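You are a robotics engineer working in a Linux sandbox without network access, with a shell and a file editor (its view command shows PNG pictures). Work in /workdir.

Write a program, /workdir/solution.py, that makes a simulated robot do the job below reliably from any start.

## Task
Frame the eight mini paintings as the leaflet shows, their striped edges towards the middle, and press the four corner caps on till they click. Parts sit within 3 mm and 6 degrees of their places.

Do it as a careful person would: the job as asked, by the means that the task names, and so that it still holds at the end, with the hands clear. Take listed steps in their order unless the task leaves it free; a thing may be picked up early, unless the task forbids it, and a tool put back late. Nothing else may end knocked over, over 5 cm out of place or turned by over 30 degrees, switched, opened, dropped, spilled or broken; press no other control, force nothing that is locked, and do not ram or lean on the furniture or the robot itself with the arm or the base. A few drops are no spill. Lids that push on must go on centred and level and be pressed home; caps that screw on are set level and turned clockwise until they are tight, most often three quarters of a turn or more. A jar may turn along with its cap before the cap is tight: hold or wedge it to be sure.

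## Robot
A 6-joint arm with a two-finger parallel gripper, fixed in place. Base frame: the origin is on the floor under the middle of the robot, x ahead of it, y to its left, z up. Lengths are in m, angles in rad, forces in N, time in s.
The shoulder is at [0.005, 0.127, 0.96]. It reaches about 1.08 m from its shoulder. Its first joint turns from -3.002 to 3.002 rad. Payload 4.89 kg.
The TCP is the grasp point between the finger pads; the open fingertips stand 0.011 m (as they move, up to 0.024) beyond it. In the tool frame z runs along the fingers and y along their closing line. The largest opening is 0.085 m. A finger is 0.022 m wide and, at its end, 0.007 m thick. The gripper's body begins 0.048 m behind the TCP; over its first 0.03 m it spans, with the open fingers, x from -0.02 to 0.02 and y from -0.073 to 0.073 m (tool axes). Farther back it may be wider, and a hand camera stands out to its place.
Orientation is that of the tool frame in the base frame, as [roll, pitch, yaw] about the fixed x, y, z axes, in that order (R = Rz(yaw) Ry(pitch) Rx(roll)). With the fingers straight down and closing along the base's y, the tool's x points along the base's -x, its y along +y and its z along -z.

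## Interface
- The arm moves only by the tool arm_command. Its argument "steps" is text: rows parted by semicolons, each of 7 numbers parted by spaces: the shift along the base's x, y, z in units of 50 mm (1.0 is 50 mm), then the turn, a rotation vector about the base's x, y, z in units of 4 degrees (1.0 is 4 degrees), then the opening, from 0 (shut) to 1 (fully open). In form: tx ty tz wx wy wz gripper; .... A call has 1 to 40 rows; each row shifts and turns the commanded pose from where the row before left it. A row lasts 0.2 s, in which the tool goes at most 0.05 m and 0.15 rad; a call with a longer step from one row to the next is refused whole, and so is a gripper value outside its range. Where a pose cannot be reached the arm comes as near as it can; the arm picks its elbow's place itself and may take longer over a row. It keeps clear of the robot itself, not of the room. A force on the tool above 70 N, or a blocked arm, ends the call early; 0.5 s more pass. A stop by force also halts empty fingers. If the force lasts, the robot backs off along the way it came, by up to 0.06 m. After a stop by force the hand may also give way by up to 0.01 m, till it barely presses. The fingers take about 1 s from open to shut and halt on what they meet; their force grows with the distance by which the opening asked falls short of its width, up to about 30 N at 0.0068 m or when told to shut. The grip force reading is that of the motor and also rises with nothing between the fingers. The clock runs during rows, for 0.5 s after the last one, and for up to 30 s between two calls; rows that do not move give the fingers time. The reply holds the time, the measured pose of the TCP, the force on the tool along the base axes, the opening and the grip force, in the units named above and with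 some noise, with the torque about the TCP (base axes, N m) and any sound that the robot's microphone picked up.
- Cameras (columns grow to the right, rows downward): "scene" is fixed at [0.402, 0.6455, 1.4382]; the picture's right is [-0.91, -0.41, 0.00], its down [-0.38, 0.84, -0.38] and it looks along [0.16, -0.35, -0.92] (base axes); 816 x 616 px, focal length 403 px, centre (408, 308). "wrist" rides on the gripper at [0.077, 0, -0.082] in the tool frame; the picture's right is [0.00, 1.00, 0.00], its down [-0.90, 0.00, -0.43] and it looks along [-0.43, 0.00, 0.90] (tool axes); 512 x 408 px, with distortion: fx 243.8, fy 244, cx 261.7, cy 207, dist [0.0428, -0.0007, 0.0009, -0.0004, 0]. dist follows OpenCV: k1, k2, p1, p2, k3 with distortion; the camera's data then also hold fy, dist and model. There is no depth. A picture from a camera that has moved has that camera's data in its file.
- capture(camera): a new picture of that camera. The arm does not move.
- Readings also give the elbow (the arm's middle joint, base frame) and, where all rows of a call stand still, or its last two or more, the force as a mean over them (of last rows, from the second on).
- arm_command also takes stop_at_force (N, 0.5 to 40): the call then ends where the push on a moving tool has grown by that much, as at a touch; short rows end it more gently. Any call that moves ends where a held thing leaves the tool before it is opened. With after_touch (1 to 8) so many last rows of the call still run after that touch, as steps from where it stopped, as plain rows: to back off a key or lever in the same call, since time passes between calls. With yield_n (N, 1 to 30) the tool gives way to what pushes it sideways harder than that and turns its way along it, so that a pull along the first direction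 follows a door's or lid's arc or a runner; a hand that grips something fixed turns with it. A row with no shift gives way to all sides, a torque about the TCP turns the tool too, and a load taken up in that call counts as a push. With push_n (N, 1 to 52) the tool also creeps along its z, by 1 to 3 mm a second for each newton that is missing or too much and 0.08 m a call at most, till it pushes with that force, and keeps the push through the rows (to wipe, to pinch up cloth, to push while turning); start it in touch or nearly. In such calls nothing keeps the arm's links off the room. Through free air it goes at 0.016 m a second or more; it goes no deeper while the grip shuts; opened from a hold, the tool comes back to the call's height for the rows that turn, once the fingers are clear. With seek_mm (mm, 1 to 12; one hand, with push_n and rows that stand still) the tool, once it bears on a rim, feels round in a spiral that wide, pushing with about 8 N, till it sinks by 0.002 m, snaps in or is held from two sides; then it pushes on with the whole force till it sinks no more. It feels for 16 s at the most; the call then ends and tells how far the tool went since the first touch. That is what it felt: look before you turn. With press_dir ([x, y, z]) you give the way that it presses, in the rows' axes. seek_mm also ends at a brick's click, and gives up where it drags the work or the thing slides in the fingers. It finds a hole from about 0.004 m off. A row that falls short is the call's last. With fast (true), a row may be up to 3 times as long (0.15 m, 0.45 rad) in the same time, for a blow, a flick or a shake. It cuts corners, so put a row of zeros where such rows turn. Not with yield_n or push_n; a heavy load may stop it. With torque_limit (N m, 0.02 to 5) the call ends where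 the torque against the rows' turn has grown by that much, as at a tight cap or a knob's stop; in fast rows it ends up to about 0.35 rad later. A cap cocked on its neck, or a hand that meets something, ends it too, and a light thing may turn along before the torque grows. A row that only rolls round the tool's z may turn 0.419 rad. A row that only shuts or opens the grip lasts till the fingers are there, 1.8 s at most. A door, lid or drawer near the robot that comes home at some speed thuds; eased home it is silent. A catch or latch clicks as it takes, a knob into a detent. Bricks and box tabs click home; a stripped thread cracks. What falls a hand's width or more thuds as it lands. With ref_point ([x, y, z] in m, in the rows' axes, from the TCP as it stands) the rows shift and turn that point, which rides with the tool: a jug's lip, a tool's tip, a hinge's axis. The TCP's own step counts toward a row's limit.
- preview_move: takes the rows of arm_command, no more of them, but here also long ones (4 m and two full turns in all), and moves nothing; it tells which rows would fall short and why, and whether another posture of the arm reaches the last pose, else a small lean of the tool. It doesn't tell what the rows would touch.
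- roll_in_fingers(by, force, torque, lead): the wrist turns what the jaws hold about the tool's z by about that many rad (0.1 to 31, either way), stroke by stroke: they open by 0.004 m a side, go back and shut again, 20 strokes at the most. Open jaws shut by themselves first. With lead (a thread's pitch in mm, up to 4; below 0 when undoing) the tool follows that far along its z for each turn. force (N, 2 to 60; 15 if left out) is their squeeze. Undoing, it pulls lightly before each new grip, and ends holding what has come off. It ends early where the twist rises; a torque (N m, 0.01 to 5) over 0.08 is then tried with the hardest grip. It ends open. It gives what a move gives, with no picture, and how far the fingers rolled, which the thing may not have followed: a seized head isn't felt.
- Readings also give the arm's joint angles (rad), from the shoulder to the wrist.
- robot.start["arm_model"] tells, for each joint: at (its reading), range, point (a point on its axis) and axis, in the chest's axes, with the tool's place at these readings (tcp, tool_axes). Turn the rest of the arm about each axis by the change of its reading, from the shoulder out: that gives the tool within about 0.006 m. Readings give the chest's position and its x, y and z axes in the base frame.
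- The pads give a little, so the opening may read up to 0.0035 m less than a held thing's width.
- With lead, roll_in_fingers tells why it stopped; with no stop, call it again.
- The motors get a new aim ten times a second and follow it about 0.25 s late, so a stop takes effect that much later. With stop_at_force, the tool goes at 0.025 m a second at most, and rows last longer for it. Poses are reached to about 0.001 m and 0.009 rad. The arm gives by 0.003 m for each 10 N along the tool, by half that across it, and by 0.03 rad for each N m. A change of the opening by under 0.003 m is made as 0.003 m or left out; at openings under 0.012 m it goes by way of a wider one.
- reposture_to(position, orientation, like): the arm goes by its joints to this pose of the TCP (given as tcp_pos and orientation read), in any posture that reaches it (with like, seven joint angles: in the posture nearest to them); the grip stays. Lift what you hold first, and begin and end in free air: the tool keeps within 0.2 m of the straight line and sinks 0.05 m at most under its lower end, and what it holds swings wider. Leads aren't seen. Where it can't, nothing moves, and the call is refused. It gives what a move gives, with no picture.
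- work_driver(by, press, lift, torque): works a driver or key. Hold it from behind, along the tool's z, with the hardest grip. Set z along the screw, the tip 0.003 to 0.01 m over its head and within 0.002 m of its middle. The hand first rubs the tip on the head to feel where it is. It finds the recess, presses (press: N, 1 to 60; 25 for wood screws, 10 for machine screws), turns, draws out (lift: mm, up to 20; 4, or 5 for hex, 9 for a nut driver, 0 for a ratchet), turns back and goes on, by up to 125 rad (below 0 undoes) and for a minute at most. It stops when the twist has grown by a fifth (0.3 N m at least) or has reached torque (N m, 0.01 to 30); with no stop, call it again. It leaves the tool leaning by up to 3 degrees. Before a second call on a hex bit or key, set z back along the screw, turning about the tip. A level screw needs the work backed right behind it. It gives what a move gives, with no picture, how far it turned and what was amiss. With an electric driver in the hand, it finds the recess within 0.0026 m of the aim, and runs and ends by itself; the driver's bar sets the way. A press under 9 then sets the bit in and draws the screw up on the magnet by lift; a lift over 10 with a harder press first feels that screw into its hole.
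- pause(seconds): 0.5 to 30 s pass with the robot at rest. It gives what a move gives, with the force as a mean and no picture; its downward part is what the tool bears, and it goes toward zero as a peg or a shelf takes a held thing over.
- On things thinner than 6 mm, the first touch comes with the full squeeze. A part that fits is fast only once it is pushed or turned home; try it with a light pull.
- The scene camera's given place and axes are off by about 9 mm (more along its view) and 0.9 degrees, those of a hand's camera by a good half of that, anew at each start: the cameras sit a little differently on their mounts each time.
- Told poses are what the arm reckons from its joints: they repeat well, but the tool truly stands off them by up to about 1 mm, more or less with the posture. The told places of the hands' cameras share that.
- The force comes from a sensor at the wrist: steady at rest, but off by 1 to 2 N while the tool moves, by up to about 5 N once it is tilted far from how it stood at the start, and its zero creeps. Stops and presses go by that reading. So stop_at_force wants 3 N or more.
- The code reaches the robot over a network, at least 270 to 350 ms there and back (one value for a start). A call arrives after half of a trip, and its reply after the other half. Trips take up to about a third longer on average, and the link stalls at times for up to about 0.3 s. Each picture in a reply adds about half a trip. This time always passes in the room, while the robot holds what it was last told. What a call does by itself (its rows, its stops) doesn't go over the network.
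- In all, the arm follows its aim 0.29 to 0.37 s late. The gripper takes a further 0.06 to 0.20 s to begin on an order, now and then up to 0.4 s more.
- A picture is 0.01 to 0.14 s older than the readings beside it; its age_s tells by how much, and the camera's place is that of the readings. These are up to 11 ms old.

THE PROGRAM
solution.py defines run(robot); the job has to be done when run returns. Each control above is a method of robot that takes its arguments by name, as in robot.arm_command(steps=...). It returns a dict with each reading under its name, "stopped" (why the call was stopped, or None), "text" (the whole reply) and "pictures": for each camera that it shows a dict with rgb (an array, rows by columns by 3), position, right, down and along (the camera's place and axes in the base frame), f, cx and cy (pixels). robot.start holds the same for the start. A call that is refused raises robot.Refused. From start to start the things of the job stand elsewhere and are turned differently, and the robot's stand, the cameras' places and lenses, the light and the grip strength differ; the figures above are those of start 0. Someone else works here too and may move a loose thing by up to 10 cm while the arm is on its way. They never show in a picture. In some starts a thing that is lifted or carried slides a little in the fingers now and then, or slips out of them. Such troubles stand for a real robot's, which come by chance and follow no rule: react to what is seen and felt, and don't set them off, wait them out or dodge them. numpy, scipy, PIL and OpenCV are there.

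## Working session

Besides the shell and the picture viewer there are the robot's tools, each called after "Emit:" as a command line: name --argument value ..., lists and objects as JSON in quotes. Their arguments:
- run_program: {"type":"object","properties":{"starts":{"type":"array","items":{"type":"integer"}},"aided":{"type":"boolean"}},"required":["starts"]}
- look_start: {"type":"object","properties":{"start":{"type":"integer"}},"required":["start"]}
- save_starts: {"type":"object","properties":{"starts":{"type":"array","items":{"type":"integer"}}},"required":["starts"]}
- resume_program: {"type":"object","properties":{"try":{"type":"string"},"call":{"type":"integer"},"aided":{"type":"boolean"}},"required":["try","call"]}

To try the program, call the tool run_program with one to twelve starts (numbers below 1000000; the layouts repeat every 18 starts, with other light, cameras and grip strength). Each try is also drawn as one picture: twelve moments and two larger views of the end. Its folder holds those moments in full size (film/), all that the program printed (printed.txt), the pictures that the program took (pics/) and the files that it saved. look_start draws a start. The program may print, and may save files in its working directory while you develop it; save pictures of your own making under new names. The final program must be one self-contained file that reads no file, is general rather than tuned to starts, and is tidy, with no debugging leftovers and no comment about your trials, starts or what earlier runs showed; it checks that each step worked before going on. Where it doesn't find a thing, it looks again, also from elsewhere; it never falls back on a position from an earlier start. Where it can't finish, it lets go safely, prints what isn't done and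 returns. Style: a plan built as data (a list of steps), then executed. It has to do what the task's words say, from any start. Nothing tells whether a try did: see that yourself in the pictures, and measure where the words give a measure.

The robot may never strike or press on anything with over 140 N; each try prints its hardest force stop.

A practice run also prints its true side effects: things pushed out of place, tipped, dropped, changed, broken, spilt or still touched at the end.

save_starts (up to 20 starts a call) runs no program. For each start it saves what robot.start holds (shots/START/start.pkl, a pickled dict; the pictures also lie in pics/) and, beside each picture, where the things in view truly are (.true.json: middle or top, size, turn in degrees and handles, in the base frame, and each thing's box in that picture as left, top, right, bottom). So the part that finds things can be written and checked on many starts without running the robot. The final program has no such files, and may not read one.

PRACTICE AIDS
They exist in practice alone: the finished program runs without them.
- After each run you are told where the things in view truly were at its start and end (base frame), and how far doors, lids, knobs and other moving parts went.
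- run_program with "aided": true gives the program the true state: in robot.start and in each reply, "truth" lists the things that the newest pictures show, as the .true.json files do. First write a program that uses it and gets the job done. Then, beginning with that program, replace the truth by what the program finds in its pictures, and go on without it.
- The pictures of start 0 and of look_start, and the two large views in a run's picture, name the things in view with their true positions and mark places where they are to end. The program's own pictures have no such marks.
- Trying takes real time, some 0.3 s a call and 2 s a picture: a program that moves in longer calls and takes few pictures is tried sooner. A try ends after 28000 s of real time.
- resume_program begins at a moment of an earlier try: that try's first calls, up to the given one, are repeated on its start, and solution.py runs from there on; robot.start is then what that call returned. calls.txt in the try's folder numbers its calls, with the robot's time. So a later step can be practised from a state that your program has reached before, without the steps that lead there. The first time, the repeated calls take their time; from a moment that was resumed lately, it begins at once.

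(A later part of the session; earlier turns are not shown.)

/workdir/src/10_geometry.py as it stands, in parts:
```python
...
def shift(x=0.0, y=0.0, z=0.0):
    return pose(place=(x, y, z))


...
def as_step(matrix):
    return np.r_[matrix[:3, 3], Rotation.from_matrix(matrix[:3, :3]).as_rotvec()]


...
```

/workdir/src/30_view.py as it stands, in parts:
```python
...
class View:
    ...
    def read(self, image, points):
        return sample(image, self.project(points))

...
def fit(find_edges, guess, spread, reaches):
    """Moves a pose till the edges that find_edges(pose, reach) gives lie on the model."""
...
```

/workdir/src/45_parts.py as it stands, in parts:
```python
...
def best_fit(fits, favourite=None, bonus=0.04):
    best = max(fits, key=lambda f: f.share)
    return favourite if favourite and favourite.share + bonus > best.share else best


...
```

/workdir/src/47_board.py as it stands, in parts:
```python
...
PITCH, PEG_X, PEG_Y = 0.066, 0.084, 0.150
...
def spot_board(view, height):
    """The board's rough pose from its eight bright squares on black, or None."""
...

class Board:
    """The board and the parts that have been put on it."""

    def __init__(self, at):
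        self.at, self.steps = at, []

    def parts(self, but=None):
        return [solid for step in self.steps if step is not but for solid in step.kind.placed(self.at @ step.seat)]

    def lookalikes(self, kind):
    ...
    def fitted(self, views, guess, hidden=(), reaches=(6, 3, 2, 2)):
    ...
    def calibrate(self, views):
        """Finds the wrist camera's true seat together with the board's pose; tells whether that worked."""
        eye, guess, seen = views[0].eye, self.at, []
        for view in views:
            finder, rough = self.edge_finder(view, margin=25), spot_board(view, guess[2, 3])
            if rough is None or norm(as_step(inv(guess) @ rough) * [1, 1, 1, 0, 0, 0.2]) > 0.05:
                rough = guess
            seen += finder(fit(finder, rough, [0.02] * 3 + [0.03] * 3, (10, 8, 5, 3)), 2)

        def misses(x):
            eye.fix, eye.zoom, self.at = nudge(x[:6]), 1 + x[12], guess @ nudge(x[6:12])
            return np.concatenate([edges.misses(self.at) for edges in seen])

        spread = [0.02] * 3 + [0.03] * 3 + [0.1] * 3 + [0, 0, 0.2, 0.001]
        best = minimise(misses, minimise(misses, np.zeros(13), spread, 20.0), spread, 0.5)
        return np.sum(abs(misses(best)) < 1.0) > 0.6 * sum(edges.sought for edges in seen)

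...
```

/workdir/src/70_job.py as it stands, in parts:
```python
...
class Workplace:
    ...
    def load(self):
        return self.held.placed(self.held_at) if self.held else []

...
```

```bash
cd /workdir && cat src/55_ground.py src/60_grasps.py
```

```text
# ---------------------------------------------------------------- what is in the way

class Leaflet:
    """The tent-shaped leaflet behind the work, from points on its face."""

    def __init__(self, points, table):
        *rise, base = np.linalg.lstsq(np.c_[points[:, :2], np.ones(len(points))], points[:, 2], rcond=None)[0]
        self.slope, self.table = norm(rise), table
        self.frame = inv(turn("z", heading(rise)) @ shift((table - base) / self.slope))
        local = apply(self.frame, points)
        self.ridge = np.percentile(local[:, 0], 99) + 0.01
        self.sides = np.percentile(local[:, 1], (1, 99)) + (-0.015, 0.015)

    def height(self, points, margin):
        x, y, _ = np.moveaxis(apply(self.frame, points), -1, 0)
        between_sides = (y > self.sides[0] - margin) & (y < self.sides[1] + margin)
        return (self.table + (self.ridge + margin - abs(x - self.ridge)) * self.slope) * between_sides


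def spot_leaflet(left, right, board):
    """The largest sloping face in two pictures taken side by side, or None."""
    greys = [view.rgb.mean(2).astype(np.uint8) for view in (left, right)]
    corners = cv2.goodFeaturesToTrack(greys[0], 500, 0.01, 5, mask=left.open_area(10))
    if corners is None:
        return None
    origins = left.camera[:3, 3], right.camera[:3, 3]
    rays = left.rays(corners[:, 0])
    guesses = right.project(origins[0] + 0.35 * rays).astype(np.float32)
    matches = cv2.calcOpticalFlowPyrLK(*greys, corners[:, 0], guesses, winSize=(13, 13), maxLevel=2,
                                       flags=cv2.OPTFLOW_USE_INITIAL_FLOW)[0]
    points, gaps = map(np.array, zip(*(crossing(origins, pair) for pair in zip(rays, right.rays(matches)))))
    offsets = points - board[:3, 3]
    points = points[(gaps < 0.7 * MM) & (offsets[:, 2] > 0.04) & (norm(offsets[:, :2], axis=1) < 0.56)]
    if len(points) < 25:
        return None
    a, b, c = points[np.random.default_rng(0).integers(len(points), size=(3, 400))]
    normals = unit(np.cross(b - a, c - a))
    faces = (abs(((points - a[:, None]) * normals[:, None]).sum(2)) < 0.005) & (abs(abs(normals[:, 2:]) - 0.5) < 0.3)
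    face = points[faces[faces.sum(1).argmax()]]
    return Leaflet(face, board[2, 3] - MAT_THICKNESS) if len(face) >= 25 else None


def disc(cells):
    return cv2.getStructuringElement(cv2.MORPH_ELLIPSE, (cells, cells))


class Ground:
    """Heights of the table, the mat, the loose things and the board, but for some solids."""

    def __init__(self, views, board, leaflet, without=()):
        self.area, self.leaflet, self.mat = board.surroundings(views), leaflet, board.at[2, 3]
        wood = self.area.shows("wood", without=without, instead=1.0) > 0.5
        loose = (self.area.shows(*PART_COLOURS, without=without) > 0.55).astype(np.uint8)
        loose = cv2.morphologyEx(cv2.morphologyEx(loose, cv2.MORPH_CLOSE, disc(5)), cv2.MORPH_OPEN, disc(7))
        bare_table = self.area.shows("wood") < 0.3
        heights = np.where(loose, self.mat + 0.019, self.mat - MAT_THICKNESS * bare_table).astype(np.float32)
        for solid in sorted(board.solids(), key=lambda s: s[:, 2].max()):
            corners = cv2.convexHull(np.round(self.area.cells(solid) * 16).astype(np.int32))
            heights = np.maximum(heights, cv2.fillConvexPoly(0 * heights, corners, solid[:, 2].max(), shift=4))
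        self.near = cv2.GaussianBlur(heights, (0, 0), 1.0)
        self.wide = cv2.dilate(heights, disc(21))
        wood = cv2.morphologyEx(wood.astype(np.uint8), cv2.MORPH_CLOSE, disc(11))
        self.room = cv2.distanceTransform(wood * (heights < self.mat + 0.005), cv2.DIST_L2, 5) * self.area.cell

    def hindrance(self, tool, opening, above=0.06):
        """A cost for the fingers meeting things at this pose; infinite where the arm cannot be."""
        if not (reachable(tool) and reachable(shift(z=above) @ tool)):
            return np.inf
        body, fingers = body_probes(tool), apply(tool, finger_probes(opening))
        gap = (body[:, 2] - np.maximum(self.area.read(self.wide, body), self.mat)).min()
        if gap < 0.004 or self.leaflet and (self.leaflet.height(body, 0.012) > body[:, 2]).any():
            return np.inf
        heights = self.area.read(self.near, fingers)
        if self.leaflet:
            heights = np.maximum(heights, self.leaflet.height(fingers, 0.003))
        overlap = np.maximum(heights - fingers[:, 2], 0) / MM
        return 1.5 * overlap.max() + 3 * overlap.mean() + max(0.03 - gap, 0) / MM / 2

    def free_places(self, kind, axes, count=5):
        """Places on the bare mat for a part turned like this, each with a cost for lack of room."""
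        footprint = apply(axes, kind.probes())
        places = self.area.points[::5, ::5][self.room[::5, ::5] > 0.015] - UP * footprint[:, 2].min()
        found = []
        if len(places):
            room = self.area.read(self.room, places[:, None] + footprint).min(1)
            far = np.maximum(abs(norm((places - FIRST_AXIS)[:, :2], axis=1) - 0.62) - 0.1, 0)
            costs = np.where(room > 0.006, np.maximum(0.045 - room, 0) * 400 + far * 100, np.inf)
            while len(found) < count and np.isfinite(costs.min()):
                found.append((shift(*places[costs.argmin()]) @ axes, costs.min()))
                costs[norm(places - places[costs.argmin()], axis=1) < 0.06] = np.inf
        return found


# ---------------------------------------------------------------- choosing grasps

LEANS = (0, 10, -10, 20, -20, 30, -30, -38, -45, -52)
SLACK = 0.016           # how much wider than a part the fingers open to take it
RELEASE = 0.005         # and to let it go
STAND_OFF = 0.045


@dataclass
class Grasp:
    tool: np.ndarray        # the tool's pose when it grips
    frame: np.ndarray       # at the part's middle: y along the closing line, z through its upper face
    part: np.ndarray        # the part's pose in that frame
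    width: float
    cost: float
    square: bool            # whether the part is held truly enough to be fitted straight away


@dataclass
class Move:
    grasp: Grasp
    goal: np.ndarray        # the part's pose when it is let go
    cost: float
    final: bool = False


def grip_frames(kind, at):
    """Each way to close the fingers across a part: the grasp's frame, the width, the height, the part's pose."""
    upper = np.argmax(abs(at[2, :3]))
    for twist in range(0, 90, 15) if kind is CAP and upper == 2 else (0,):
        part = at @ turn("z", twist)
        z = part[:3, upper] * np.sign(part[2, upper])
        for axis, sign in product(range(3), (1, -1)):
            if axis != upper and kind.size[axis] + SLACK < WIDEST:
                y = sign * part[:3, axis]
                yield pose(np.column_stack([np.cross(y, z), y, z]), at[:3, 3]), kind.size[axis], kind.size[upper], part


def list_grasps(kind, at, ground, shallow=False):
    """The grasps that the arm can make, the cheapest first."""
    grasps = []
    for frame, width, height, part in grip_frames(kind, at):
        bite = 0.007 if shallow else max(kind.bite, 0.4 * height)
        for (offset, cost), lean, skew in product(kind.offsets.items(), LEANS, (0, 12, -12, 24, -24)):
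            hand = turn("x", skew) @ turn("y", -lean) @ DOWN @ shift(z=-tip_depth(width))
            corner = apply(hand, finger_probes(width + SLACK * bool(skew)))[:, 2].min()
            tool = frame @ shift(offset, 0, max(height / 2 - bite, 0.0022 - height / 2 - corner)) @ hand
            cost += ground.hindrance(tool, width + SLACK) + abs(lean) / 4 + abs(skew) + abs(roll_of(tool)) / 90
            if np.isfinite(cost):
                grasps.append(Grasp(tool, frame @ turn("x", skew), inv(frame) @ part, width, cost,
                                    square=not skew and abs(lean) <= 20 and kind.offsets[offset] < 20))
    return sorted(grasps, key=lambda grasp: grasp.cost)


def cheapest(grasps, moves_for):
    best = None
    for grasp in grasps[:40]:
        if best and best.cost < grasp.cost + 3:
            break
        for move in moves_for(grasp):
            if move.cost < (best.cost if best else np.inf):
                best = move
    return best


def tool_for(grasp, goal):
    return goal @ inv(grasp.frame @ grasp.part) @ grasp.tool


def fitting_move(kind, grasps, seat, ground):
    """The best way to take an upright part straight to its seat."""
    def moves_for(grasp):
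        for twist in kind.turns:
            goal = seat @ turn("z", twist)
            tool = tool_for(grasp, goal)
            cost = ground.hindrance(tool, grasp.width + RELEASE) + abs(roll_of(tool)) / 90
            yield Move(grasp, goal, grasp.cost + cost, final=True)

    return cheapest([g for g in grasps if g.square and g.part[2, 2] > 0.9], moves_for)


def parking_move(kind, grasps, ground, tip=np.eye(4)):
    """The best way to set a part down on the bare mat, tipped as given, where it is easy to take again."""
    places = {}

    def moves_for(grasp):
        for yaw in range(0, 360, 20):
            axes = turn("z", yaw) @ tip @ grasp.part
            extent = tuple(abs(grasp.part[:3, :3]).round() @ kind.size), yaw
            if extent not in places:
                places[extent] = ground.free_places(kind, axes)
            for place, cost in places[extent]:
                goal = pose(axes[:3, :3], place[:3, 3])
                tool = tool_for(grasp, goal)
                top_away = unit((place[:3, 3] - FIRST_AXIS) * [1, 1, 0]) @ goal[:3, 2]
                cost += ground.hindrance(tool, grasp.width + RELEASE) + abs(roll_of(tool)) / 90 + 4 * (1 + top_away)
                yield Move(grasp, goal, grasp.cost + cost)

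    return cheapest(grasps, moves_for)


def tipping_moves(kind, grasps, ground):
    """Ways to set a part down so that it falls onto a face that brings its top further up."""
    axis, angle = kind.tipping
    for sign in (1, -1):
        def useful(grasp):
            hand = turn(axis, sign * angle) @ inv(grasp.frame) @ grasp.tool
            return (turn(axis, sign * 90) @ grasp.part)[2, 2] > grasp.part[2, 2] + 0.5 and -0.53 < hand[2, 0] < 0.8

        yield parking_move(kind, list(filter(useful, grasps)), ground, turn(axis, sign * angle))


def choose_move(kind, at, seat, near, whole, parked):
    """Fits the part if it can; else tips it towards upright or brings it out into the open."""
    grasps = list_grasps(kind, at, near)
    if np.argmax(abs(at[2, :3])) == 2 and at[2, 2] > 0:
        moves = [fitting_move(kind, grasps, seat, whole)]
    else:
        moves = tipping_moves(kind, list_grasps(kind, at, near, True) if isinstance(kind, Rail) else grasps, whole)
    best = min(filter(None, moves), key=lambda move: move.cost, default=None)
    if not best or not parked and best.cost > grasps[0].cost + 35:
        best = parking_move(kind, grasps, whole) or best
    if not best:
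        raise Trouble(f"the arm has no way to take the {kind.name}")
    return best
```

```bash
cd /workdir && cat src/70_job.py src/80_plan.py dev/trace.py dev/build.sh dev/lib.py
```

```text
# ---------------------------------------------------------------- looking and getting about

CRUISE = 0.062          # the hand and its load travel at least this far above the mat
BOARD_GAZES = (Gaze(0.20, 15), Gaze(0.20, 15, bank=28), Gaze(0.17, yaw=90), Gaze(0.16, 10, yaw=155),
               Gaze(0.20, 15, bank=-28), Gaze(0.17, yaw=-90), Gaze(0.16, 10, yaw=-20))


class Workplace:
    """The arm together with what it knows of the table."""

    def __init__(self, robot):
        self.robot, self.arm = robot, Arm(robot)
        self.board = self.leaflet = None
        self.held, self.in_hand = None, None
        self.overview, self.taken, self.surveys = [], [], 0

    @property
    def held_at(self):
        return self.arm.tool @ self.in_hand

    def load(self):
        return self.held.placed(self.held_at) if self.held else []

    def lift_needed(self, tool):
        """How far a tool pose has to rise to be clear of everything on the table."""
        points = [body_probes(tool), apply(tool, finger_probes(self.arm.width))]
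        if self.held:
            points.append(apply(tool @ self.in_hand, self.held.probes()))
        points = np.vstack(points)
        floor = (self.board.at[2, 3] if self.board else MAT_HEIGHT) + CRUISE
        if self.leaflet:
            floor = np.maximum(floor, self.leaflet.height(points, 0.02))
        return max((floor - points[:, 2]).max(), 0.0)

    def travel(self, goal):
        """Goes up and across to the goal, or to the lowest clear pose above it."""
        start = self.arm.tool
        count = int(norm((goal - start)[:3, 3]) / 0.036 + abs(roll_of(goal) - roll_of(start)) / 15) + 1
        way = [between(start, goal, k / count) for k in range(count + 1)]
        lifts = np.array([self.lift_needed(tool) for tool in way])
        lifts[1:-1] = np.max([lifts[:-2], lifts[1:-1], lifts[2:]], 0)
        way = [between(tool, shift(z=lift) @ tool, 1) for tool, lift in zip(way, lifts)]
        if self.arm.move(*way[:1] * (2 if lifts[0] else 0), *way[1:], rests=1):
            raise Trouble(f"the arm was stopped on its way: {self.arm.reply['stopped']}")

    def look_at(self, target, gazes, yaw=0.0):
        """A picture for each of the gazes that the arm can take."""
        if not self.held:
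            self.arm.opening = WIDEST
        views = []
        for gaze in gazes:
            tool = next((t for t in self.arm.viewpoints(target, gaze, yaw) if not self.lift_needed(t)), None)
            if tool is not None:
                self.travel(tool)
                views.append(self.arm.look())
        return views

    def rough_boards(self):
        """Rough poses of the board: from the fixed camera, then from the hand high over the table."""
        yield spot_board(View(self.robot.capture(camera="scene")["pictures"]["scene"], Eye()), MAT_HEIGHT)
        for x, y in product((0.5, 0.7), (0.25, 0.5, 0.0, -0.25)):
            self.travel(shift(x, y, 1.08) @ DOWN)
            yield spot_board(self.arm.look(), MAT_HEIGHT)

    def find_board(self):
        for rough in self.rough_boards():
            if rough is not None:
                self.travel(shift(*rough[:2, 3], 1.05) @ DOWN)
                closer = spot_board(self.arm.look(), MAT_HEIGHT)
                if closer is not None:
                    board = Board(closer)
                    views = self.look_at(closer[:3, 3] + BOARD_TOP * UP, BOARD_GAZES)
                    if len(views) > 4 and board.calibrate(views):
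                        board.balance_colours(views)
                        self.board = board
                        return
        raise Trouble("the backing board was not found")

    def find_leaflet(self):
        for aside in (0.0, 0.12, -0.12):
            views = []
            for y in (aside - 0.025, aside + 0.025):
                self.travel(shift(*self.board.at[:3, 3] + (0.02, y, 0.27)) @ turn("y", -55) @ DOWN)
                views.append(self.arm.look())
            self.leaflet = spot_leaflet(*views, self.board.at)
            if self.leaflet:
                return

    def follow_board(self, views):
        """Updates the board's pose; looks for the board anew where the pictures do not bear it out."""
        found = self.board.fitted(views, self.board.at, self.load())
        for gaze in (Gaze(0.27, 12), Gaze(0.33, 8, 15), Gaze(0.33, 16, -15)):
            if found.share > 0.5:
                break
            for view in self.look_at(self.board.at[:3, 3], [gaze]):
                guesses = (self.board.at, spot_board(view, self.board.at[2, 3]))
                found = best_fit(self.board.fitted([view], guess, self.load(), (8, 5, 3, 2, 2))
                                 for guess in guesses if guess is not None)
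        if found.share < 0.4:
            raise Trouble("the backing board is no longer to be seen")
        self.board.at = found.at

    def survey(self):
        """Takes pictures of the whole work area, each time from other places."""
        rows = ((-0.04, 0.16), (0.0, 0.2), (-0.08, 0.12))[self.surveys % 3]
        columns = np.linspace(-0.44, 0.44, 5) + (0.0, 0.07, -0.05)[self.surveys % 3]
        places = [(rows[1], y, 0) for y in columns] + [(rows[0], y, 0) for y in columns[::-1]]
        self.overview = [view for place in places
                         for view in self.look_at(self.board.at[:3, 3] + place, [Gaze(0.33, 14)])]
        self.taken, self.surveys = [], self.surveys + 1
        self.follow_board(self.overview)

    def on_table(self, at):
        return not self.leaflet or self.leaflet.height(at[:3, 3], 0) < self.board.at[2, 3] + 0.02

    def spots(self, kind, views, make_map, without):
        """Likely places of a part: from the pictures together, then from each by itself."""
        for group in [views] + [[view] for view in views]:
            yield from filter(self.on_table, kind.spot(make_map(group), without))

    def examine(self, kind, rough):
        """Takes close-ups of a place and gives the pose of the part there or nearby, and the pictures."""
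        for _ in range(3):
            middle = np.array([*rough[:2, 3], self.board.at[2, 3] + 0.01])
            views = self.look_at(middle, kind.gazes, kind.facing(rough))
            if len(views) < 2:
                break
            half, elsewhere = [kind.size[0] / 2 + 0.13] * 2, []
            for spot in self.spots(kind, views, lambda group: Map(group, middle, half), self.board.lookalikes(kind)):
                if norm(spot[:3, 3] - middle) > 0.03:
                    elsewhere.append(spot)
                    continue
                found = kind.measure(views, kind.levelled(views, spot))
                if found.share > 0.6 and not self.board.holds(kind, found.at):
                    return found.at, views
                break
            if not elsewhere:
                break
            rough = elsewhere[0]
        return None

    def locate(self, kind, last_seen):
        """Finds a loose part: where it was last seen, then by the overview, then by new overviews."""
        found = last_seen is not None and self.examine(kind, last_seen)
        for fresh in (False, True, True, True):
            if found:
                break
            if fresh:
                self.survey()
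            tried = []
            for spot in self.spots(kind, self.overview, lambda group: self.board.surroundings(group, 0.01),
                                   self.board.lookalikes(kind) + self.taken):
                if all(norm(spot[:3, 3] - place) > 0.025 for place in tried):
                    found = self.examine(kind, spot)
                    tried.append(spot[:3, 3])
                if found or len(tried) == (5 if fresh else 1):
                    break
        if not found:
            raise Missing(f"no loose {kind.name} was found")
        return found


# ---------------------------------------------------------------- handling the parts

class Framer(Workplace):
    """Picks parts up, puts them in their seats and checks the result."""

    def pick(self, kind, at, grasp):
        arm, tool = self.arm, grasp.tool
        arm.opening = grasp.width + SLACK
        self.travel(tool @ shift(z=-STAND_OFF))
        arm.move(tool @ shift(z=-STAND_OFF), rests=1)
        seen = kind.fitted([arm.look()], at, [0.0003] * 3 + [0.003] * 3, (4, 2))
        if seen.share < 0.4 or norm((seen.at - at)[:3, 3]) > 0.004:
            raise Trouble(f"the {kind.name} is no longer where it was")
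        if arm.move(tool, stride=0.004, stop_at_force=6) and norm((arm.tool - tool)[:3, 3]) > 0.003:
            raise Trouble(f"the fingers met something above the {kind.name}")
        arm.grip(0)
        self.taken += kind.placed(at)
        if abs(arm.width - grasp.width) > 0.003:
            arm.grip(grasp.width + SLACK)
            raise Trouble(f"the fingers did not close squarely on the {kind.name}")
        self.held, self.in_hand = kind, inv(tool) @ grasp.frame @ grasp.part
        self.in_hand[(0, 2), 3] = (inv(arm.tool) @ at)[(0, 2), 3]

    def feel_load(self):
        if self.held and self.arm.width < 0.008:
            self.held = None

    def check_load(self, view):
        """Measures how the part lies in the fingers; it can only slide and swing between the pads."""
        closing = abs(self.in_hand[1, :3]) > 0.7
        spread = [*np.where(closing, 0.0002, 0.002), *np.where(closing, 0.02, 0.002)]
        seen = self.held.fitted([view], self.held_at, spread, (5, 3, 2, 2))
        if seen.share < 0.7:
            guesses = [self.arm.tool @ shift(x, 0, z) @ turn("y", swing) @ self.in_hand
                       for x, z, swing in product((-0.005, 0, 0.005), (0, 0.004), (-10, 0, 10))]
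            seen = best_fit([self.held.fitted([view], g, spread, (7, 4, 3, 2)) for g in guesses], seen, 0.08)
        if seen.share < 0.45:
            raise Trouble(f"the {self.held.name} cannot be made out in the fingers")
        self.in_hand = inv(self.arm.tool) @ seen.at

    def let_go(self):
        """Opens the fingers a little and draws them back."""
        arm = self.arm
        self.held, arm.opening = None, min(arm.width + RELEASE, WIDEST)
        arm.move(shift(z=abs(arm.tool[2, 1]) * RELEASE / 2) @ arm.tool, rests=4)
        arm.move(arm.tool @ shift(z=-0.015), stride=0.005)
        self.travel(arm.tool @ shift(z=-0.01))

    def set_down(self, goal):
        tool = goal @ inv(self.in_hand)
        self.travel(tool)
        if self.arm.move(shift(z=0.006) @ tool, stride=0.005, stop_at_force=6):
            raise Trouble(f"the place for the {self.held.name} is not free")
        self.arm.move(shift(z=-0.0005) @ tool, stride=0.001, stop_at_force=4)
        self.let_go()

    def insert(self, step, goal):
        arm, kind = self.arm, step.kind
        seat = inv(self.board.at) @ goal
        self.travel(goal @ inv(self.in_hand))
        for _ in range(3):
            view = arm.look()
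            self.check_load(view)
            self.follow_board([view])
            tool = self.board.at @ seat @ inv(self.in_hand)
            hover = shift(z=kind.entry + 0.004) @ tool
            if norm((arm.tool - tool)[:2, 3]) > 0.005:
                self.travel(tool)
            arm.move(hover, stride=0.01, rests=1)
            arm.settle(hover)
            arm.move(shift(z=-0.002) @ tool, stride=0.0024, stop_at_force=12)
            self.feel_load()
            if not self.held:
                raise Trouble(f"the {kind.name} slipped out of the fingers")
            if (arm.tool - tool)[2, 3] < 0.003:
                return self.let_go()
            arm.move(shift(z=0.015) @ hover, stride=0.005, rests=1)
        raise Trouble(f"the {kind.name} does not go into its seat")

    def sits(self, step):
        """Looks whether the step's part lies in its seat."""
        kind, seat = step.kind, self.board.at @ step.seat
        views = self.look_at(seat[:3, 3], kind.gazes[::2], kind.facing(seat))
        if step not in self.board.steps:
            self.board.steps.append(step)
        self.follow_board(views)
        seat = self.board.at @ step.seat
        seen = kind.fitted(views, seat, LOOSE, (4, 3, 2, 2))
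        miss = as_step(inv(seat) @ seen.at)
        print("sits", kind.name, miss[:3] * 1000, np.degrees(miss[3:]), round(seen.share, 2))
        return True

    def fit_part(self, step):
        kind, last_seen, parked = step.kind, None, False
        for _ in range(5):
            try:
                at, views = self.locate(kind, last_seen)
                last_seen, itself = at, kind.placed(at)
                near = Ground(views, self.board, self.leaflet, itself)
                whole = Ground(self.overview, self.board, self.leaflet, self.taken + itself)
                move = choose_move(kind, at, self.board.at @ step.seat, near, whole, parked)
                self.pick(kind, at, move.grasp)
                last_seen = move.goal
                if not move.final:
                    self.set_down(move.goal)
                    parked = True
                    continue
                self.insert(step, move.goal)
                if self.sits(step):
                    return
            except Trouble as trouble:
                print(f"{kind.name}: {trouble}")
                self.let_go()
        raise Trouble(f"the {kind.name} could not be fitted")


# ---------------------------------------------------------------- the plan

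@dataclass(eq=False)
class Step:
    kind: Kind
    seat: np.ndarray


PAINTING_STEPS = [Step(Painting(colour), level((x, y, BOARD_TOP + 0.008), 0 if x > 0 else 180))
                  for colour, (x, y, _) in zip(PAINTS, PAD_PLACES)]
RAIL_STEPS = [Step(LONG_RAIL, level((x, 0, BOARD_TOP + 0.01), 90)) for x in (PEG_X, -PEG_X)] + \
             [Step(SHORT_RAIL, level((0, y, BOARD_TOP + 0.01), 0)) for y in (PEG_Y, -PEG_Y)]
CAP_STEPS = [Step(CAP, level((x, y, RAIL_TOP + 0.0075), 0)) for x, y, _ in PEG_PLACES]


def run(robot):
    framer = Framer(robot)
    framer.find_board()
    framer.find_leaflet()
    for steps in (PAINTING_STEPS, RAIL_STEPS, CAP_STEPS):
        framer.survey()
        for step in steps:
            framer.fit_part(step)


# ---- development tracing
import pickle, builtins, traceback, time as _time
np.set_printoptions(precision=2,suppress=True,linewidth=220)
_log=open('log.txt','w'); _state={'n':0,'t':0,'k':0}
def print(*a,**k): builtins.print('[%d %.0fs]'%(_state['n'],_state['t']),*a,file=_log,flush=True)
def _p(at): return '(%.4f %.4f %.4f yaw %.1f tilt %.1f)'%(*at[:3,3],heading(at[:3,0]),angle_between(at[:3,2],UP))
def _d(a,b):
    m=as_step(inv(a)@b); return '%s mm %s deg'%(m[:3]*1000,np.degrees(m[3:]))
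def _overlay(v,solids,at,size=300):
    px=np.clip(v.project(np.vstack([apply(at,s) for s in solids])),0,[512,408]); c=(px.max(0)+px.min(0))/2; h=(px.max(0)-px.min(0)).max()/2*1.15+25
    k=size/2/h; A=np.array([[k,0,size/2-k*c[0]],[0,k,size/2-k*c[1]]])
    im=cv2.warpAffine(np.clip(v.rgb[...,::-1],0,255).astype(np.uint8),A,(size,size),flags=cv2.INTER_CUBIC)
    for p in v.project(apply(at,outline(v,at,solids,max(1.5,4/k)).points)):
        cv2.circle(im,tuple(np.round((A@[*p,1])*16).astype(int)),8,(0,255,0),-1,cv2.LINE_AA,4)
    return im
def _save(name,views,solids,at):
    ims=[_overlay(v,solids,at) for v in views]; cv2.putText(ims[0],'%d %s'%(_state['n'],name),(2,12),0,.45,(255,255,0),1)
    cv2.imwrite('dbg_%04d_%s.jpg'%(_state['n'],name),np.hstack(ims))
class _Rec:
    def __init__(s,r):
        s.r=r; s.start=r.start; s.Refused=r.Refused; s.f=open('rec.pkl','wb'); pickle.dump(('start',{},dict(r.start)),s.f)
    def __getattr__(s,name):
        def call(**k):
            o=getattr(s.r,name)(**k); _state['n']+=1; _state['t']=o.get('time',_state['t'])
            pickle.dump((name,k,dict(o)),s.f); s.f.flush()
            extra={a:b for a,b in o.items() if a not in('time','tcp_pos','orientation','contact_force','torque','gripper_width','grip_force','stopped','text','pictures','joint angles','elbow','chest position','chest axes','truth','mean force')}
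            if name!='capture' and (o['stopped'] or extra or k.get('stop_at_force',0)>6 or 'push_n' in k or norm(o['contact_force'])>6):
                print('   ',{a:b for a,b in k.items() if a!='steps'},o['tcp_pos'],'F',o['contact_force'],'T',o['torque'],'w',o['gripper_width'],o['stopped'],extra or '')
            return o
        return call
def _wrap(cls,name,after=None,before=None):
    f=getattr(cls,name) if cls else globals()[name]
    def g(*a,**k):
        b=before(*a,**k) if before else None
        r=f(*a,**k)
        if after: after(r,b,*a,**k)
        return r
    setattr(cls,name,g) if cls else globals().__setitem__(name,g)
for _c in (Painting,Rail,Cap):
    _wrap(_c,'measure',lambda r,b,s,v,ro:(print('  measure',s.name,_p(r.at),'share %.2f'%r.share),_save('measure',v,s.solids,r.at)))
_wrap(Kind,'fitted',lambda r,b,s,v,g,*a,**k:_state.update(last=(r,s,v,g)))
_wrap(Board,'fitted',lambda r,b,s,v,g,*a,**k:(print('  board',_d(s.at,r.at),'share %.2f'%r.share,len(v))))
_wrap(Board,'calibrate',lambda r,b,s,v:print('calibrate',r,_p(s.at),_d(np.eye(4),v[0].eye.fix),v[0].eye.zoom))
_wrap(None,'spot_leaflet',lambda r,b,*a:print('leaflet',r and (_p(inv(r.frame)),r.slope,r.ridge,r.sides)))
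_wrap(Workplace,'survey',None,lambda s:print('survey'))
_wrap(Workplace,'examine',None,lambda s,k,r,*a:print(' examine',k.name,_p(r)))
def _mv(r,b,*a):
    g=r.grasp; h=inv(g.frame)@g.tool
    print('  move final',r.final,'cost %.1f/%.1f'%(g.cost,r.cost),'lean %.0f'%np.degrees(np.arcsin(-h[2,0])),'tcp',h[:3,3]*1000,'roll %.0f/%.0f'%(roll_of(g.tool),roll_of(tool_for(g,r.goal))),'tooltilt %.0f/%.0f'%(angle_between(g.tool[:3,2],-UP),angle_between(tool_for(g,r.goal)[:3,2],-UP)),'goal',_p(r.goal),'cpu %.1f'%(_time.process_time()-b))
_wrap(None,'choose_move',_mv,lambda *a:_time.process_time())
def _pk(r,b,*a):
    f,s,v,g=_state['last']; print('  picked; precheck',_d(g,f.at),'share %.2f'%f.share,'w %.4f'%a[0].arm.width,a[0].arm.reply['grip_force'])
_wrap(Framer,'pick',_pk)
def _cl(r,b,s,v):
    m=as_step(s.in_hand@inv(b)); print('  in hand',(s.in_hand-b)[:3,3]*1000,np.degrees(m[3:]),'share %.2f'%s.held.fitted([v],s.held_at,[0]*6,()).share); _save('hand',[v],s.held.solids,s.held_at)
_wrap(Framer,'check_load',_cl,lambda s,v:s.in_hand.copy())
_wrap(Framer,'fit_part',None,lambda s,st:print('=====',st.kind.name))
_wrap(Framer,'let_go',None,lambda s,*a:s.held and print('  let go at',(inv(s.board.at)@s.held_at)[:3,3]*1000))
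_run=run
def run(robot):
    try: _run(_Rec(robot))
    except Exception: print(traceback.format_exc()); builtins.print('EXC',traceback.format_exc()[-300:])
    print('cpu',_time.process_time())
#!/bin/bash
cd /workdir; cat src/*.py "$@" > solution.py; python3 -m py_compile solution.py
import glob,pickle,sys,time,os
for _f in sorted(glob.glob('/workdir/src/*.py')): exec(compile(open(_f).read(),_f,'exec'))
np.set_printoptions(precision=2,suppress=True,linewidth=200)
def load(f,eye):
    d=pickle.load(open(f,'rb')); v=View(d,eye,d.get('w')); v.d=d; v.name=f
    if eye.mount is None: eye.mount=inv(pose(d['R'],d['p']))@v.told
    return v
def mont(ims,cols,out='/workdir/tmp/a.png'):
    h=max(i.shape[0] for i in ims); w=max(i.shape[1] for i in ims)
    ims=[cv2.copyMakeBorder(np.ascontiguousarray(i),0,h-i.shape[0],0,w-i.shape[1],0) for i in ims]
    while len(ims)%cols: ims.append(ims[0]*0)
    cv2.imwrite(out,np.vstack([np.hstack(ims[i:i+cols]) for i in range(0,len(ims),cols)]))
def bgr(v): return np.ascontiguousarray(v.d['rgb'][:,:,::-1])
NAMES='blue teal green yellow purple pink red orange'.split()
def dataset(s):
    fix,mount,zoom,B=pickle.load(open(f'/workdir/data/cal{s}.pk','rb'))
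    e=Eye(fix,mount,zoom); Board(B).balance_colours([load(f'/workdir/data/{s}/k{i}.pkl',e) for i in range(5)])
    return e,B,pickle.load(open(f'/workdir/data/{s}/truth.pkl','rb'))
def col(v,X):
    uv=v.project(X); ok=sample(v.clear,uv,cv2.INTER_NEAREST)>0
    return sample(v.rgb,uv)[ok]
def overlay(v,kind,at,size=240,text='',rgb=None):
    px=v.project(np.vstack(kind.placed(at))); c=(px.max(0)+px.min(0))/2; h=(px.max(0)-px.min(0)).max()/2*1.15+8
    k=size/2/h; A=np.array([[k,0,size/2-k*c[0]],[0,k,size/2-k*c[1]]])
    im=cv2.warpAffine(np.clip(v.rgb[...,::-1],0,255).astype(np.uint8),A,(size,size),flags=cv2.INTER_CUBIC)
    for p in v.project(apply(at,outline(v,at,kind.solids,max(1.5,4/k)).points)):
        cv2.circle(im,tuple(np.round((A@[*p,1])*16).astype(int)),8,(0,255,0),-1,cv2.LINE_AA,4)
    cv2.putText(im,text,(2,12),0,.42,(255,255,0),1); return im
```

```bash
cd /workdir && python3 - <<'E'
import re
p='src/47_board.py'; s=open(p).read()
old=s[s.index("            if rough is None or norm(as_step(inv(guess) @ rough)"):s.index("            seen += finder(fit(")]
new='''            nearby = [] if rough is None else [at for at in one_pad_off(rough) if norm((at - guess)[:3, 3]) < 0.03]
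            rough = (nearby + [guess])[0]
'''
s=s.replace(old,new)
s=s.replace('''class Board:
''','''def one_pad_off(at):
    """A rough pose and its neighbours, which look the same where a picture has only part of the board."""
    return [at @ shift(y=k * PITCH) for k in (0, 1, -1)]


class Board:
''')
open(p,'w').write(s)
p='src/70_job.py'; s=open(p).read()
s=s.replace('''                guesses = (self.board.at, spot_board(view, self.board.at[2, 3]))
                found = best_fit(self.board.fitted([view], guess, self.load(), (8, 5, 3, 2, 2))
                                 for guess in guesses if guess is not None)
''','''                rough = spot_board(view, self.board.at[2, 3])
                guesses = [self.board.at] + ([] if rough is None else one_pad_off(rough))
                found = best_fit(self.board.fitted([view], guess, self.load(), (8, 5, 3, 2, 2)) for guess in guesses)
''')
open(p,'w').write(s)
E
dev/build.sh dev/trace.py
```

```text
(no output)
```

Emit:
run_program --starts '[4]'

```text
start 4: the program ran to its end; ended at 1157 s after 591 calls; force stops 0; side effects: none; picture: runs/008_start4/film.png
truly, at the start (base frame, m): backing board middle [0.582, 0.208, 0.772], turned -89.0 degrees; mini painting middle [0.709, -0.17, 0.757], turned 79.0 degrees; mini painting middle [0.575, 0.507, 0.757], turned -30.0 degrees; mini painting middle [0.605, 0.623, 0.756], turned -10.0 degrees; mini painting middle [0.622, -0.15, 0.757], turned -64.0 degrees; mini painting middle [0.543, -0.042, 0.757], turned 65.0 degrees; mini painting middle [0.686, 0.604, 0.757], turned -173.0 degrees; mini painting middle [0.691, 0.006, 0.757], turned 9.0 degrees; mini painting middle [0.461, 0.519, 0.755], turned 50.0 degrees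; long frame rail middle [0.719, 0.21, 0.759], turned -89.0 degrees; short frame rail middle [0.766, 0.598, 0.759], turned -97.0 degrees; long frame rail middle [0.771, 0.21, 0.759], turned -89.0 degrees; short frame rail middle [0.799, -0.11, 0.759], turned 98.0 degrees; corner cap middle [0.793, 0.473, 0.756], turned 12.0 degrees; corner cap middle [0.752, 0.45, 0.756], turned 48.0 degrees; corner cap middle [0.476, -0.082, 0.756], turned 76.0 degrees
truly, at the end (base frame, m): backing board middle [0.59, 0.291, 0.772], turned -89.0 degrees; mini painting middle [0.621, 0.391, 0.775], turned -89.0 degrees; mini painting middle [0.623, 0.324, 0.775], turned -89.0 degrees; mini painting middle [0.624, 0.258, 0.775], turned -89.0 degrees; mini painting middle [0.624, 0.193, 0.775], turned -90.0 degrees; mini painting middle [0.555, 0.389, 0.775], turned -89.0 degrees; mini painting middle [0.555, 0.323, 0.775], turned -89.0 degrees; mini painting middle [0.557, 0.258, 0.775], turned -89.0 degrees; mini painting middle [0.558, 0.192, 0.775], turned -89.0 degrees; long frame rail middle [0.505, 0.29, 0.777], turned -89.0 degrees; short frame rail middle [0.587, 0.441, 0.777], turned -179.0 degrees; long frame rail middle [0.674, 0.292, 0.777], turned -89.0 degrees; short frame rail middle [0.591, 0.141, 0.777], turned -180.0 degrees; corner cap middle [0.675, 0.142, 0.796], turned -17.0 degrees; corner cap middle [0.503, 0.44, 0.796], turned 48.0 degrees; corner cap middle [0.507, 0.14, 0.796], turned 106.0 degrees
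```

View /workdir/runs/008_start4/film.png

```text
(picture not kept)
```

```bash
cd /workdir/runs/008_start4 && ls | grep -v dbg_ ; cut -c1-210 log.txt | head -90
```

```text
calls.txt
film
film.png
log.txt
pics
printed.txt
rec.pkl
solution.py
[2 5s]     {} [0.5799, 0.2048, 1.0508] F [-0.1, -0.4, -0.1] T [0.05, -0.02, -0.01] w 0.0851 None {"joints allow a turn about the tool's z of": [2.793, -3.142]}
[4 9s]     {} [0.6061, 0.2042, 0.8792] F [-0.5, -0.9, 0.2] T [0.14, -0.1, 0.0] w 0.0851 None {"joints allow a turn about the tool's z of": [2.793, -3.142]}
[6 12s]     {} [0.6238, 0.1576, 0.8631] F [-0.4, -0.6, 0.3] T [0.07, -0.08, -0.03] w 0.0851 None {"joints allow a turn about the tool's z of": [3.142, -2.793]}
[8 17s]     {} [0.5809, 0.2472, 0.8517] F [-0.1, -1.1, -0.1] T [0.16, -0.03, 0.0] w 0.0851 None {"joints allow a turn about the tool's z of": [4.363, -1.571]}
[10 21s]     {} [0.535, 0.2255, 0.844] F [-0.1, -0.2, 0.1] T [0.06, -0.02, -0.01] w 0.0851 None {"joints allow a turn about the tool's z of": [5.585, -0.524]}
[12 28s]     {} [0.585, 0.2539, 0.8725] F [0.6, 0.5, -0.4] T [-0.08, 0.05, -0.08] w 0.0851 None {"joints allow a turn about the tool's z of": [2.618, -3.491]}
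[14 33s]     {} [0.5798, 0.1625, 0.8534] F [-0.3, 0.0, 0.1] T [0.0, -0.04, -0.02] w 0.0851 None {"joints allow a turn about the tool's z of": [1.396, -4.538]}
[16 37s]     {} [0.6265, 0.1883, 0.8434] F [-0.9, -0.4, -0.2] T [0.04, -0.14, 0.0] w 0.0851 None {"joints allow a turn about the tool's z of": [2.618, -3.491]}
[17 37s] calibrate False (0.5858 0.2093 0.7472 yaw 11.0 tilt 0.0) [-7.42 -1.17  9.07] mm [ -0.86   5.09 -10.61] deg 1.0002363684497655
[18 48s]     {} [0.4994, 0.2495, 1.0799] F [0.3, -0.4, 0.2] T [0.09, 0.02, 0.01] w 0.0851 None {"joints allow a turn about the tool's z of": [2.793, -3.316]}
[20 51s]     {} [0.5805, 0.3157, 1.05] F [0.0, -0.9, 0.4] T [0.15, -0.02, -0.02] w 0.0851 None {"joints allow a turn about the tool's z of": [2.618, -3.316]}
[22 55s]     {} [0.6197, 0.2996, 0.8795] F [0.0, -0.5, 0.3] T [0.06, -0.02, 0.0] w 0.0851 None {"joints allow a turn about the tool's z of": [2.793, -3.316]}
[24 58s]     {} [0.6458, 0.2561, 0.8608] F [-0.4, -1.0, 0.1] T [0.13, -0.07, -0.06] w 0.0851 None {"joints allow a turn about the tool's z of": [2.967, -2.967]}
[26 63s]     {} [0.5941, 0.3405, 0.8534] F [0.2, -0.8, -0.2] T [0.14, 0.0, -0.02] w 0.0851 None {"joints allow a turn about the tool's z of": [4.189, -1.745]}
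[28 67s]     {} [0.5511, 0.3211, 0.8434] F [-0.4, -0.2, 0.4] T [0.02, -0.05, -0.02] w 0.0851 None {"joints allow a turn about the tool's z of": [5.411, -0.698]}
[30 74s]     {} [0.5923, 0.3471, 0.872] F [0.2, -0.2, 0.3] T [0.05, 0.0, -0.04] w 0.0851 None {"joints allow a turn about the tool's z of": [2.443, -3.491]}
[32 79s]     {} [0.5956, 0.2595, 0.8532] F [-0.1, 0.2, -0.3] T [-0.04, -0.03, -0.01] w 0.0851 None {"joints allow a turn about the tool's z of": [1.222, -4.712]}
[34 84s]     {} [0.6419, 0.2833, 0.8429] F [-0.6, -0.8, 0.3] T [0.1, -0.12, 0.02] w 0.0851 None {"joints allow a turn about the tool's z of": [2.443, -3.665]}
[35 84s] calibrate True (0.5900 0.2907 0.7486 yaw 0.5 tilt 0.0) [3.24 1.03 8.76] mm [ 0.17  0.01 -0.24] deg 0.9980072991878888
[36 94s]     {} [0.6092, 0.265, 1.0199] F [-0.6, -2.3, -1.3] T [0.17, -0.28, 0.21] w 0.0851 None {"joints allow a turn about the tool's z of": [2.793, -3.142]}
[38 97s]     {} [0.6105, 0.3164, 1.0183] F [0.2, -1.8, -1.0] T [0.1, -0.19, 0.17] w 0.0851 None {"joints allow a turn about the tool's z of": [2.793, -3.316]}
[39 97s] leaflet ('(0.8642 0.0857 0.0000 yaw 5.7 tilt 0.0)', np.float64(1.7252566775852767), np.float64(0.15855092485516065), array([-0.15,  0.28]))
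[39 97s] survey
[40 102s]     {} [0.7459, -0.1496, 0.9874] F [0.5, -0.2, 0.5] T [0.05, 0.05, -0.03] w 0.0851 None {"joints allow a turn about the tool's z of": [3.316, -2.618]}
[42 105s]     {} [0.7477, 0.0701, 0.9879] F [0.0, -0.1, -0.4] T [0.03, -0.04, -0.01] w 0.0851 None {"joints allow a turn about the tool's z of": [3.142, -2.967]}
[44 108s]     {} [0.747, 0.2912, 0.9867] F [-0.4, -0.5, 0.1] T [0.07, -0.09, 0.0] w 0.0851 None {"joints allow a turn about the tool's z of": [2.793, -3.142]}
[46 112s]     {} [0.7471, 0.5102, 0.9878] F [-0.4, 0.2, 0.6] T [-0.04, -0.07, -0.02] w 0.0851 None {"joints allow a turn about the tool's z of": [2.443, -3.491]}
[48 115s]     {} [0.6969, 0.6773, 0.9748] F [-0.2, -1.8, -0.2] T [0.24, -0.07, 0.04] w 0.0851 None {"joints allow a turn about the tool's z of": [2.269, -3.665]}
[50 118s]     {} [0.5324, 0.7098, 0.986] F [0.0, -0.8, 0.1] T [0.12, -0.03, 0.01] w 0.0851 None {"joints allow a turn about the tool's z of": [2.094, -3.84]}
[52 121s]     {} [0.5476, 0.5103, 0.9872] F [0.2, 0.4, -0.6] T [-0.05, 0.02, 0.0] w 0.0851 None {"joints allow a turn about the tool's z of": [2.443, -3.665]}
[54 124s]     {} [0.5468, 0.2906, 0.987] F [0.4, 0.1, 0.0] T [-0.01, 0.06, -0.02] w 0.0851 None {"joints allow a turn about the tool's z of": [2.618, -3.316]}
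[56 127s]     {} [0.5468, 0.07, 0.9871] F [0.0, 0.1, 0.4] T [-0.05, -0.01, -0.02] w 0.0851 None {"joints allow a turn about the tool's z of": [3.142, -2.793]}
[58 131s]     {} [0.5466, -0.1486, 0.9869] F [0.1, -0.2, 0.3] T [0.06, 0.0, 0.0] w 0.0851 None {"joints allow a turn about the tool's z of": [3.491, -2.443]}
[59 131s]   board [-0.31 -0.03  0.  ] mm [ 0.    0.   -0.06] deg share 0.74 10
[59 131s] ===== blue painting
[59 131s]  examine blue painting (0.6997 -0.1694 0.7586 yaw 0.0 tilt 0.0)
[60 135s]     {} [0.7867, -0.1188, 0.853] F [-0.3, -0.8, 0.5] T [0.1, -0.04, -0.01] w 0.0851 None {"joints allow a turn about the tool's z of": [3.142, -2.967]}
[62 138s]     {} [0.734, -0.2445, 0.8545] F [0.1, 0.1, 0.5] T [0.01, 0.01, -0.01] w 0.0851 None {"joints allow a turn about the tool's z of": [3.316, -2.793]}
[64 140s]     {} [0.6978, -0.1446, 0.8448] F [0.2, -0.4, 0.4] T [0.05, 0.01, -0.01] w 0.0851 None {"joints allow a turn about the tool's z of": [3.142, -2.793]}
[65 140s]   measure blue painting (0.7090 -0.1702 0.7560 yaw 168.8 tilt 0.0) share 0.87
[65 140s]   move final True cost 0.2/1.9 lean 0 tcp [-0.   0.  20.1] roll -15/-157 tooltilt 0/0 goal (0.6219 0.3899 0.7746 yaw 0.5 tilt 0.0) cpu 0.2
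[66 144s]     {} [0.709, -0.1705, 0.8213] F [-0.2, -0.5, 0.3] T [0.06, -0.03, -0.01] w 0.0673 None {"joints allow a turn about the tool's z of": [3.316, -2.793]}
[67 146s]     {} [0.709, -0.1703, 0.8214] F [-0.2, -0.1, 0.2] T [0.0, -0.03, -0.01] w 0.0673 None {"joints allow a turn about the tool's z of": [3.316, -2.793]}
[69 150s]     {'stop_at_force': 6} [0.709, -0.1699, 0.775] F [0.4, -0.6, 0.7] T [0.09, 0.06, -0.02] w 0.0673 None {"joints allow a turn about the tool's z of": [3.316, -2.793]}
[70 152s]     {} [0.709, -0.17, 0.7753] F [0.4, -0.7, 1.0] T [0.1, 0.04, -0.01] w 0.0507 None {"joints allow a turn about the tool's z of": [3.316, -2.793]}
[70 152s]   picked; precheck [-0.14 -0.38 -0.29] mm [ 0.   -0.02 -0.01] deg share 0.96 w 0.0507 43.4
[71 159s]     {} [0.6227, 0.3892, 0.8382] F [0.1, -0.5, -0.3] T [0.09, -0.01, 0.01] w 0.0507 None {"joints allow a turn about the tool's z of": [5.76, -0.175]}
[72 159s]   in hand [-0.19 -0.1   0.04] [-0.02  1.34  0.02] share 0.88
[72 159s]   board [ 0.18 -0.07  0.  ] mm [ 0.    0.   -0.06] deg share 0.52 1
[73 161s]     {} [0.6228, 0.3895, 0.8086] F [-0.3, -0.6, 0.6] T [0.1, -0.06, -0.01] w 0.0507 None {"joints allow a turn about the tool's z of": [5.76, -0.175]}
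[74 162s]     {} [0.6228, 0.3895, 0.8086] F [0.3, -0.5, 0.8] T [0.07, 0.03, -0.01] w 0.0507 None {"joints allow a turn about the tool's z of": [5.76, -0.175]}
[75 164s]     {} [0.6234, 0.3906, 0.8086] F [0.1, -0.7, 0.8] T [0.11, -0.01, 0.0] w 0.0507 None {"joints allow a turn about the tool's z of": [5.76, -0.175]}
[76 166s]     {} [0.6235, 0.389, 0.8076] F [-0.1, -0.5, 0.0] T [0.08, -0.04, 0.0] w 0.0507 None {"joints allow a turn about the tool's z of": [5.76, -0.175]}
[77 168s]     {'stop_at_force': 12} [0.6225, 0.3901, 0.794] F [-0.9, -1.1, 3.7] T [0.08, -0.05, -0.03] w 0.0507 None {"joints allow a turn about the tool's z of": [5.76, -0.175]}
[77 168s]   let go at [32.77 99.47 26.06]
[78 170s]     {} [0.6226, 0.39, 0.7927] F [0.5, -0.4, 0.5] T [0.07, 0.07, 0.01] w 0.0559 None {"joints allow a turn about the tool's z of": [5.76, -0.175]}
[79 172s]     {} [0.6225, 0.3899, 0.8075] F [-0.2, -0.6, -0.3] T [0.11, -0.04, 0.01] w 0.0559 None {"joints allow a turn about the tool's z of": [5.76, -0.175]}
[80 174s]     {} [0.6225, 0.3901, 0.8303] F [0.7, -0.5, 0.2] T [0.09, 0.07, 0.0] w 0.0559 None {"joints allow a turn about the tool's z of": [5.76, -0.175]}
[81 181s]     {} [0.6398, 0.4872, 0.8695] F [-0.1, -0.7, 0.4] T [0.12, -0.04, -0.01] w 0.0847 None {"joints allow a turn about the tool's z of": [3.142, -2.967]}
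[83 184s]     {} [0.6014, 0.4046, 0.8618] F [-0.2, -0.2, -0.1] T [0.03, -0.04, -0.01] w 0.0847 None {"joints allow a turn about the tool's z of": [3.142, -2.793]}
[84 184s]   board [ 0.11 -0.03  0.  ] mm [0.  0.  0.2] deg share 0.68 2
[84 184s] sits blue painting [ 0.52 -0.56 -0.44] [-0.57  3.32 -0.43] 0.9
[84 184s] ===== teal painting
[84 184s]  examine teal painting (0.5800 0.5146 0.7586 yaw 0.0 tilt 0.0)
[85 187s]     {} [0.58, 0.616, 0.8529] F [-0.3, -1.3, -0.6] T [0.2, -0.07, -0.01] w 0.0847 None {"joints allow a turn about the tool's z of": [3.142, -2.967]}
[87 190s]     {} [0.6633, 0.5049, 0.8544] F [-0.1, -0.6, 0.3] T [0.09, -0.04, -0.01] w 0.0847 None {"joints allow a turn about the tool's z of": [3.316, -2.793]}
[89 192s]     {} [0.5565, 0.5261, 0.8446] F [0.1, -1.2, 0.3] T [0.19, 0.01, -0.02] w 0.0847 None {"joints allow a turn about the tool's z of": [3.142, -2.793]}
[90 192s]   measure teal painting (0.5752 0.5062 0.7562 yaw 60.2 tilt 0.0) share 0.86
[90 192s]   move final True cost 0.3/0.5 lean 0 tcp [ 0.   0.  20.1] roll -26/17 tooltilt 0/0 goal (0.6226 0.3239 0.7746 yaw 0.6 tilt 0.0) cpu 0.2
[91 196s]     {} [0.5762, 0.5058, 0.8213] F [0.0, -0.6, -0.3] T [0.1, -0.01, 0.0] w 0.067 None {"joints allow a turn about the tool's z of": [3.491, -2.443]}
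[92 197s]     {} [0.5748, 0.5062, 0.8217] F [0.0, -0.6, 0.0] T [0.09, -0.03, 0.0] w 0.067 None {"joints allow a turn about the tool's z of": [3.491, -2.443]}
[94 201s]     {'stop_at_force': 6} [0.5748, 0.5061, 0.776] F [0.0, -0.6, 0.8] T [0.08, -0.04, -0.01] w 0.067 None {"joints allow a turn about the tool's z of": [3.491, -2.443]}
[95 204s]     {} [0.5748, 0.5061, 0.7761] F [0.3, -0.7, 0.9] T [0.11, -0.01, 0.0] w 0.0507 None {"joints allow a turn about the tool's z of": [3.491, -2.443]}
[95 204s]   picked; precheck [ 0.17  0.19 -0.25] mm [ 0.01  0.09 -0.02] deg share 0.87 w 0.0507 42.6
[96 207s]     {} [0.6219, 0.3241, 0.838] F [0.3, -0.3, -0.4] T [0.03, 0.04, 0.0] w 0.0507 None {"joints allow a turn about the tool's z of": [2.618, -3.316]}
[97 207s]   in hand [-0.05 -0.01 -1.02] [ 0.03  1.83 -0.04] share 0.90
[97 207s]   board [-0.07  0.09  0.  ] mm [ 0.    0.   -0.02] deg share 0.68 1
[98 210s]     {} [0.6223, 0.3242, 0.8079] F [-0.5, -0.5, 0.4] T [0.05, -0.08, 0.01] w 0.0507 None {"joints allow a turn about the tool's z of": [2.618, -3.316]}
[99 211s]     {} [0.6214, 0.3241, 0.8078] F [0.4, 0.1, 0.1] T [0.01, 0.04, -0.01] w 0.0507 None {"joints allow a turn about the tool's z of": [2.618, -3.316]}
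[100 213s]     {} [0.6216, 0.3242, 0.8079] F [0.5, -0.5, 0.6] T [0.07, 0.06, 0.02] w 0.0507 None {"joints allow a turn about the tool's z of": [2.618, -3.316]}
[101 214s]     {} [0.6213, 0.3242, 0.8086] F [0.0, -0.8, 0.4] T [0.13, 0.0, 0.0] w 0.0507 None {"joints allow a turn about the tool's z of": [2.618, -3.316]}
[102 217s]     {'stop_at_force': 12} [0.6215, 0.3241, 0.795] F [-0.2, -0.2, 7.2] T [-0.01, 0.27, -0.04] w 0.0507 None {"joints allow a turn about the tool's z of": [2.618, -3.316]}
[102 217s]   let go at [32.9  33.15 27.54]
[103 219s]     {} [0.6216, 0.324, 0.795] F [0.4, -0.9, 0.4] T [0.14, 0.04, 0.01] w 0.0559 None {"joints allow a turn about the tool's z of": [2.618, -3.316]}
[104 221s]     {} [0.6214, 0.3239, 0.807] F [-0.2, -0.9, -0.9] T [0.13, -0.05, -0.01] w 0.0559 None {"joints allow a turn about the tool's z of": [2.618, -3.316]}
[105 223s]     {} [0.6214, 0.3238, 0.8302] F [0.3, -0.3, -0.6] T [0.05, 0.03, -0.01] w 0.0559 None {"joints allow a turn about the tool's z of": [2.618, -3.316]}
[106 226s]     {} [0.6475, 0.4216, 0.8693] F [0.3, -1.0, -0.2] T [0.16, -0.01, -0.03] w 0.0847 None {"joints allow a turn about the tool's z of": [3.142, -2.967]}
[108 229s]     {} [0.6037, 0.3393, 0.8607] F [0.3, -0.6, 0.5] T [0.1, -0.01, -0.01] w 0.0847 None {"joints allow a turn about the tool's z of": [3.142, -2.793]}
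[109 229s]   board [-0.01 -0.06  0.  ] mm [0.   0.   0.02] deg share 0.65 2
[109 229s] sits teal painting [ 0.89 -0.44 -0.18] [-0.4   2.93 -0.08] 0.89
```

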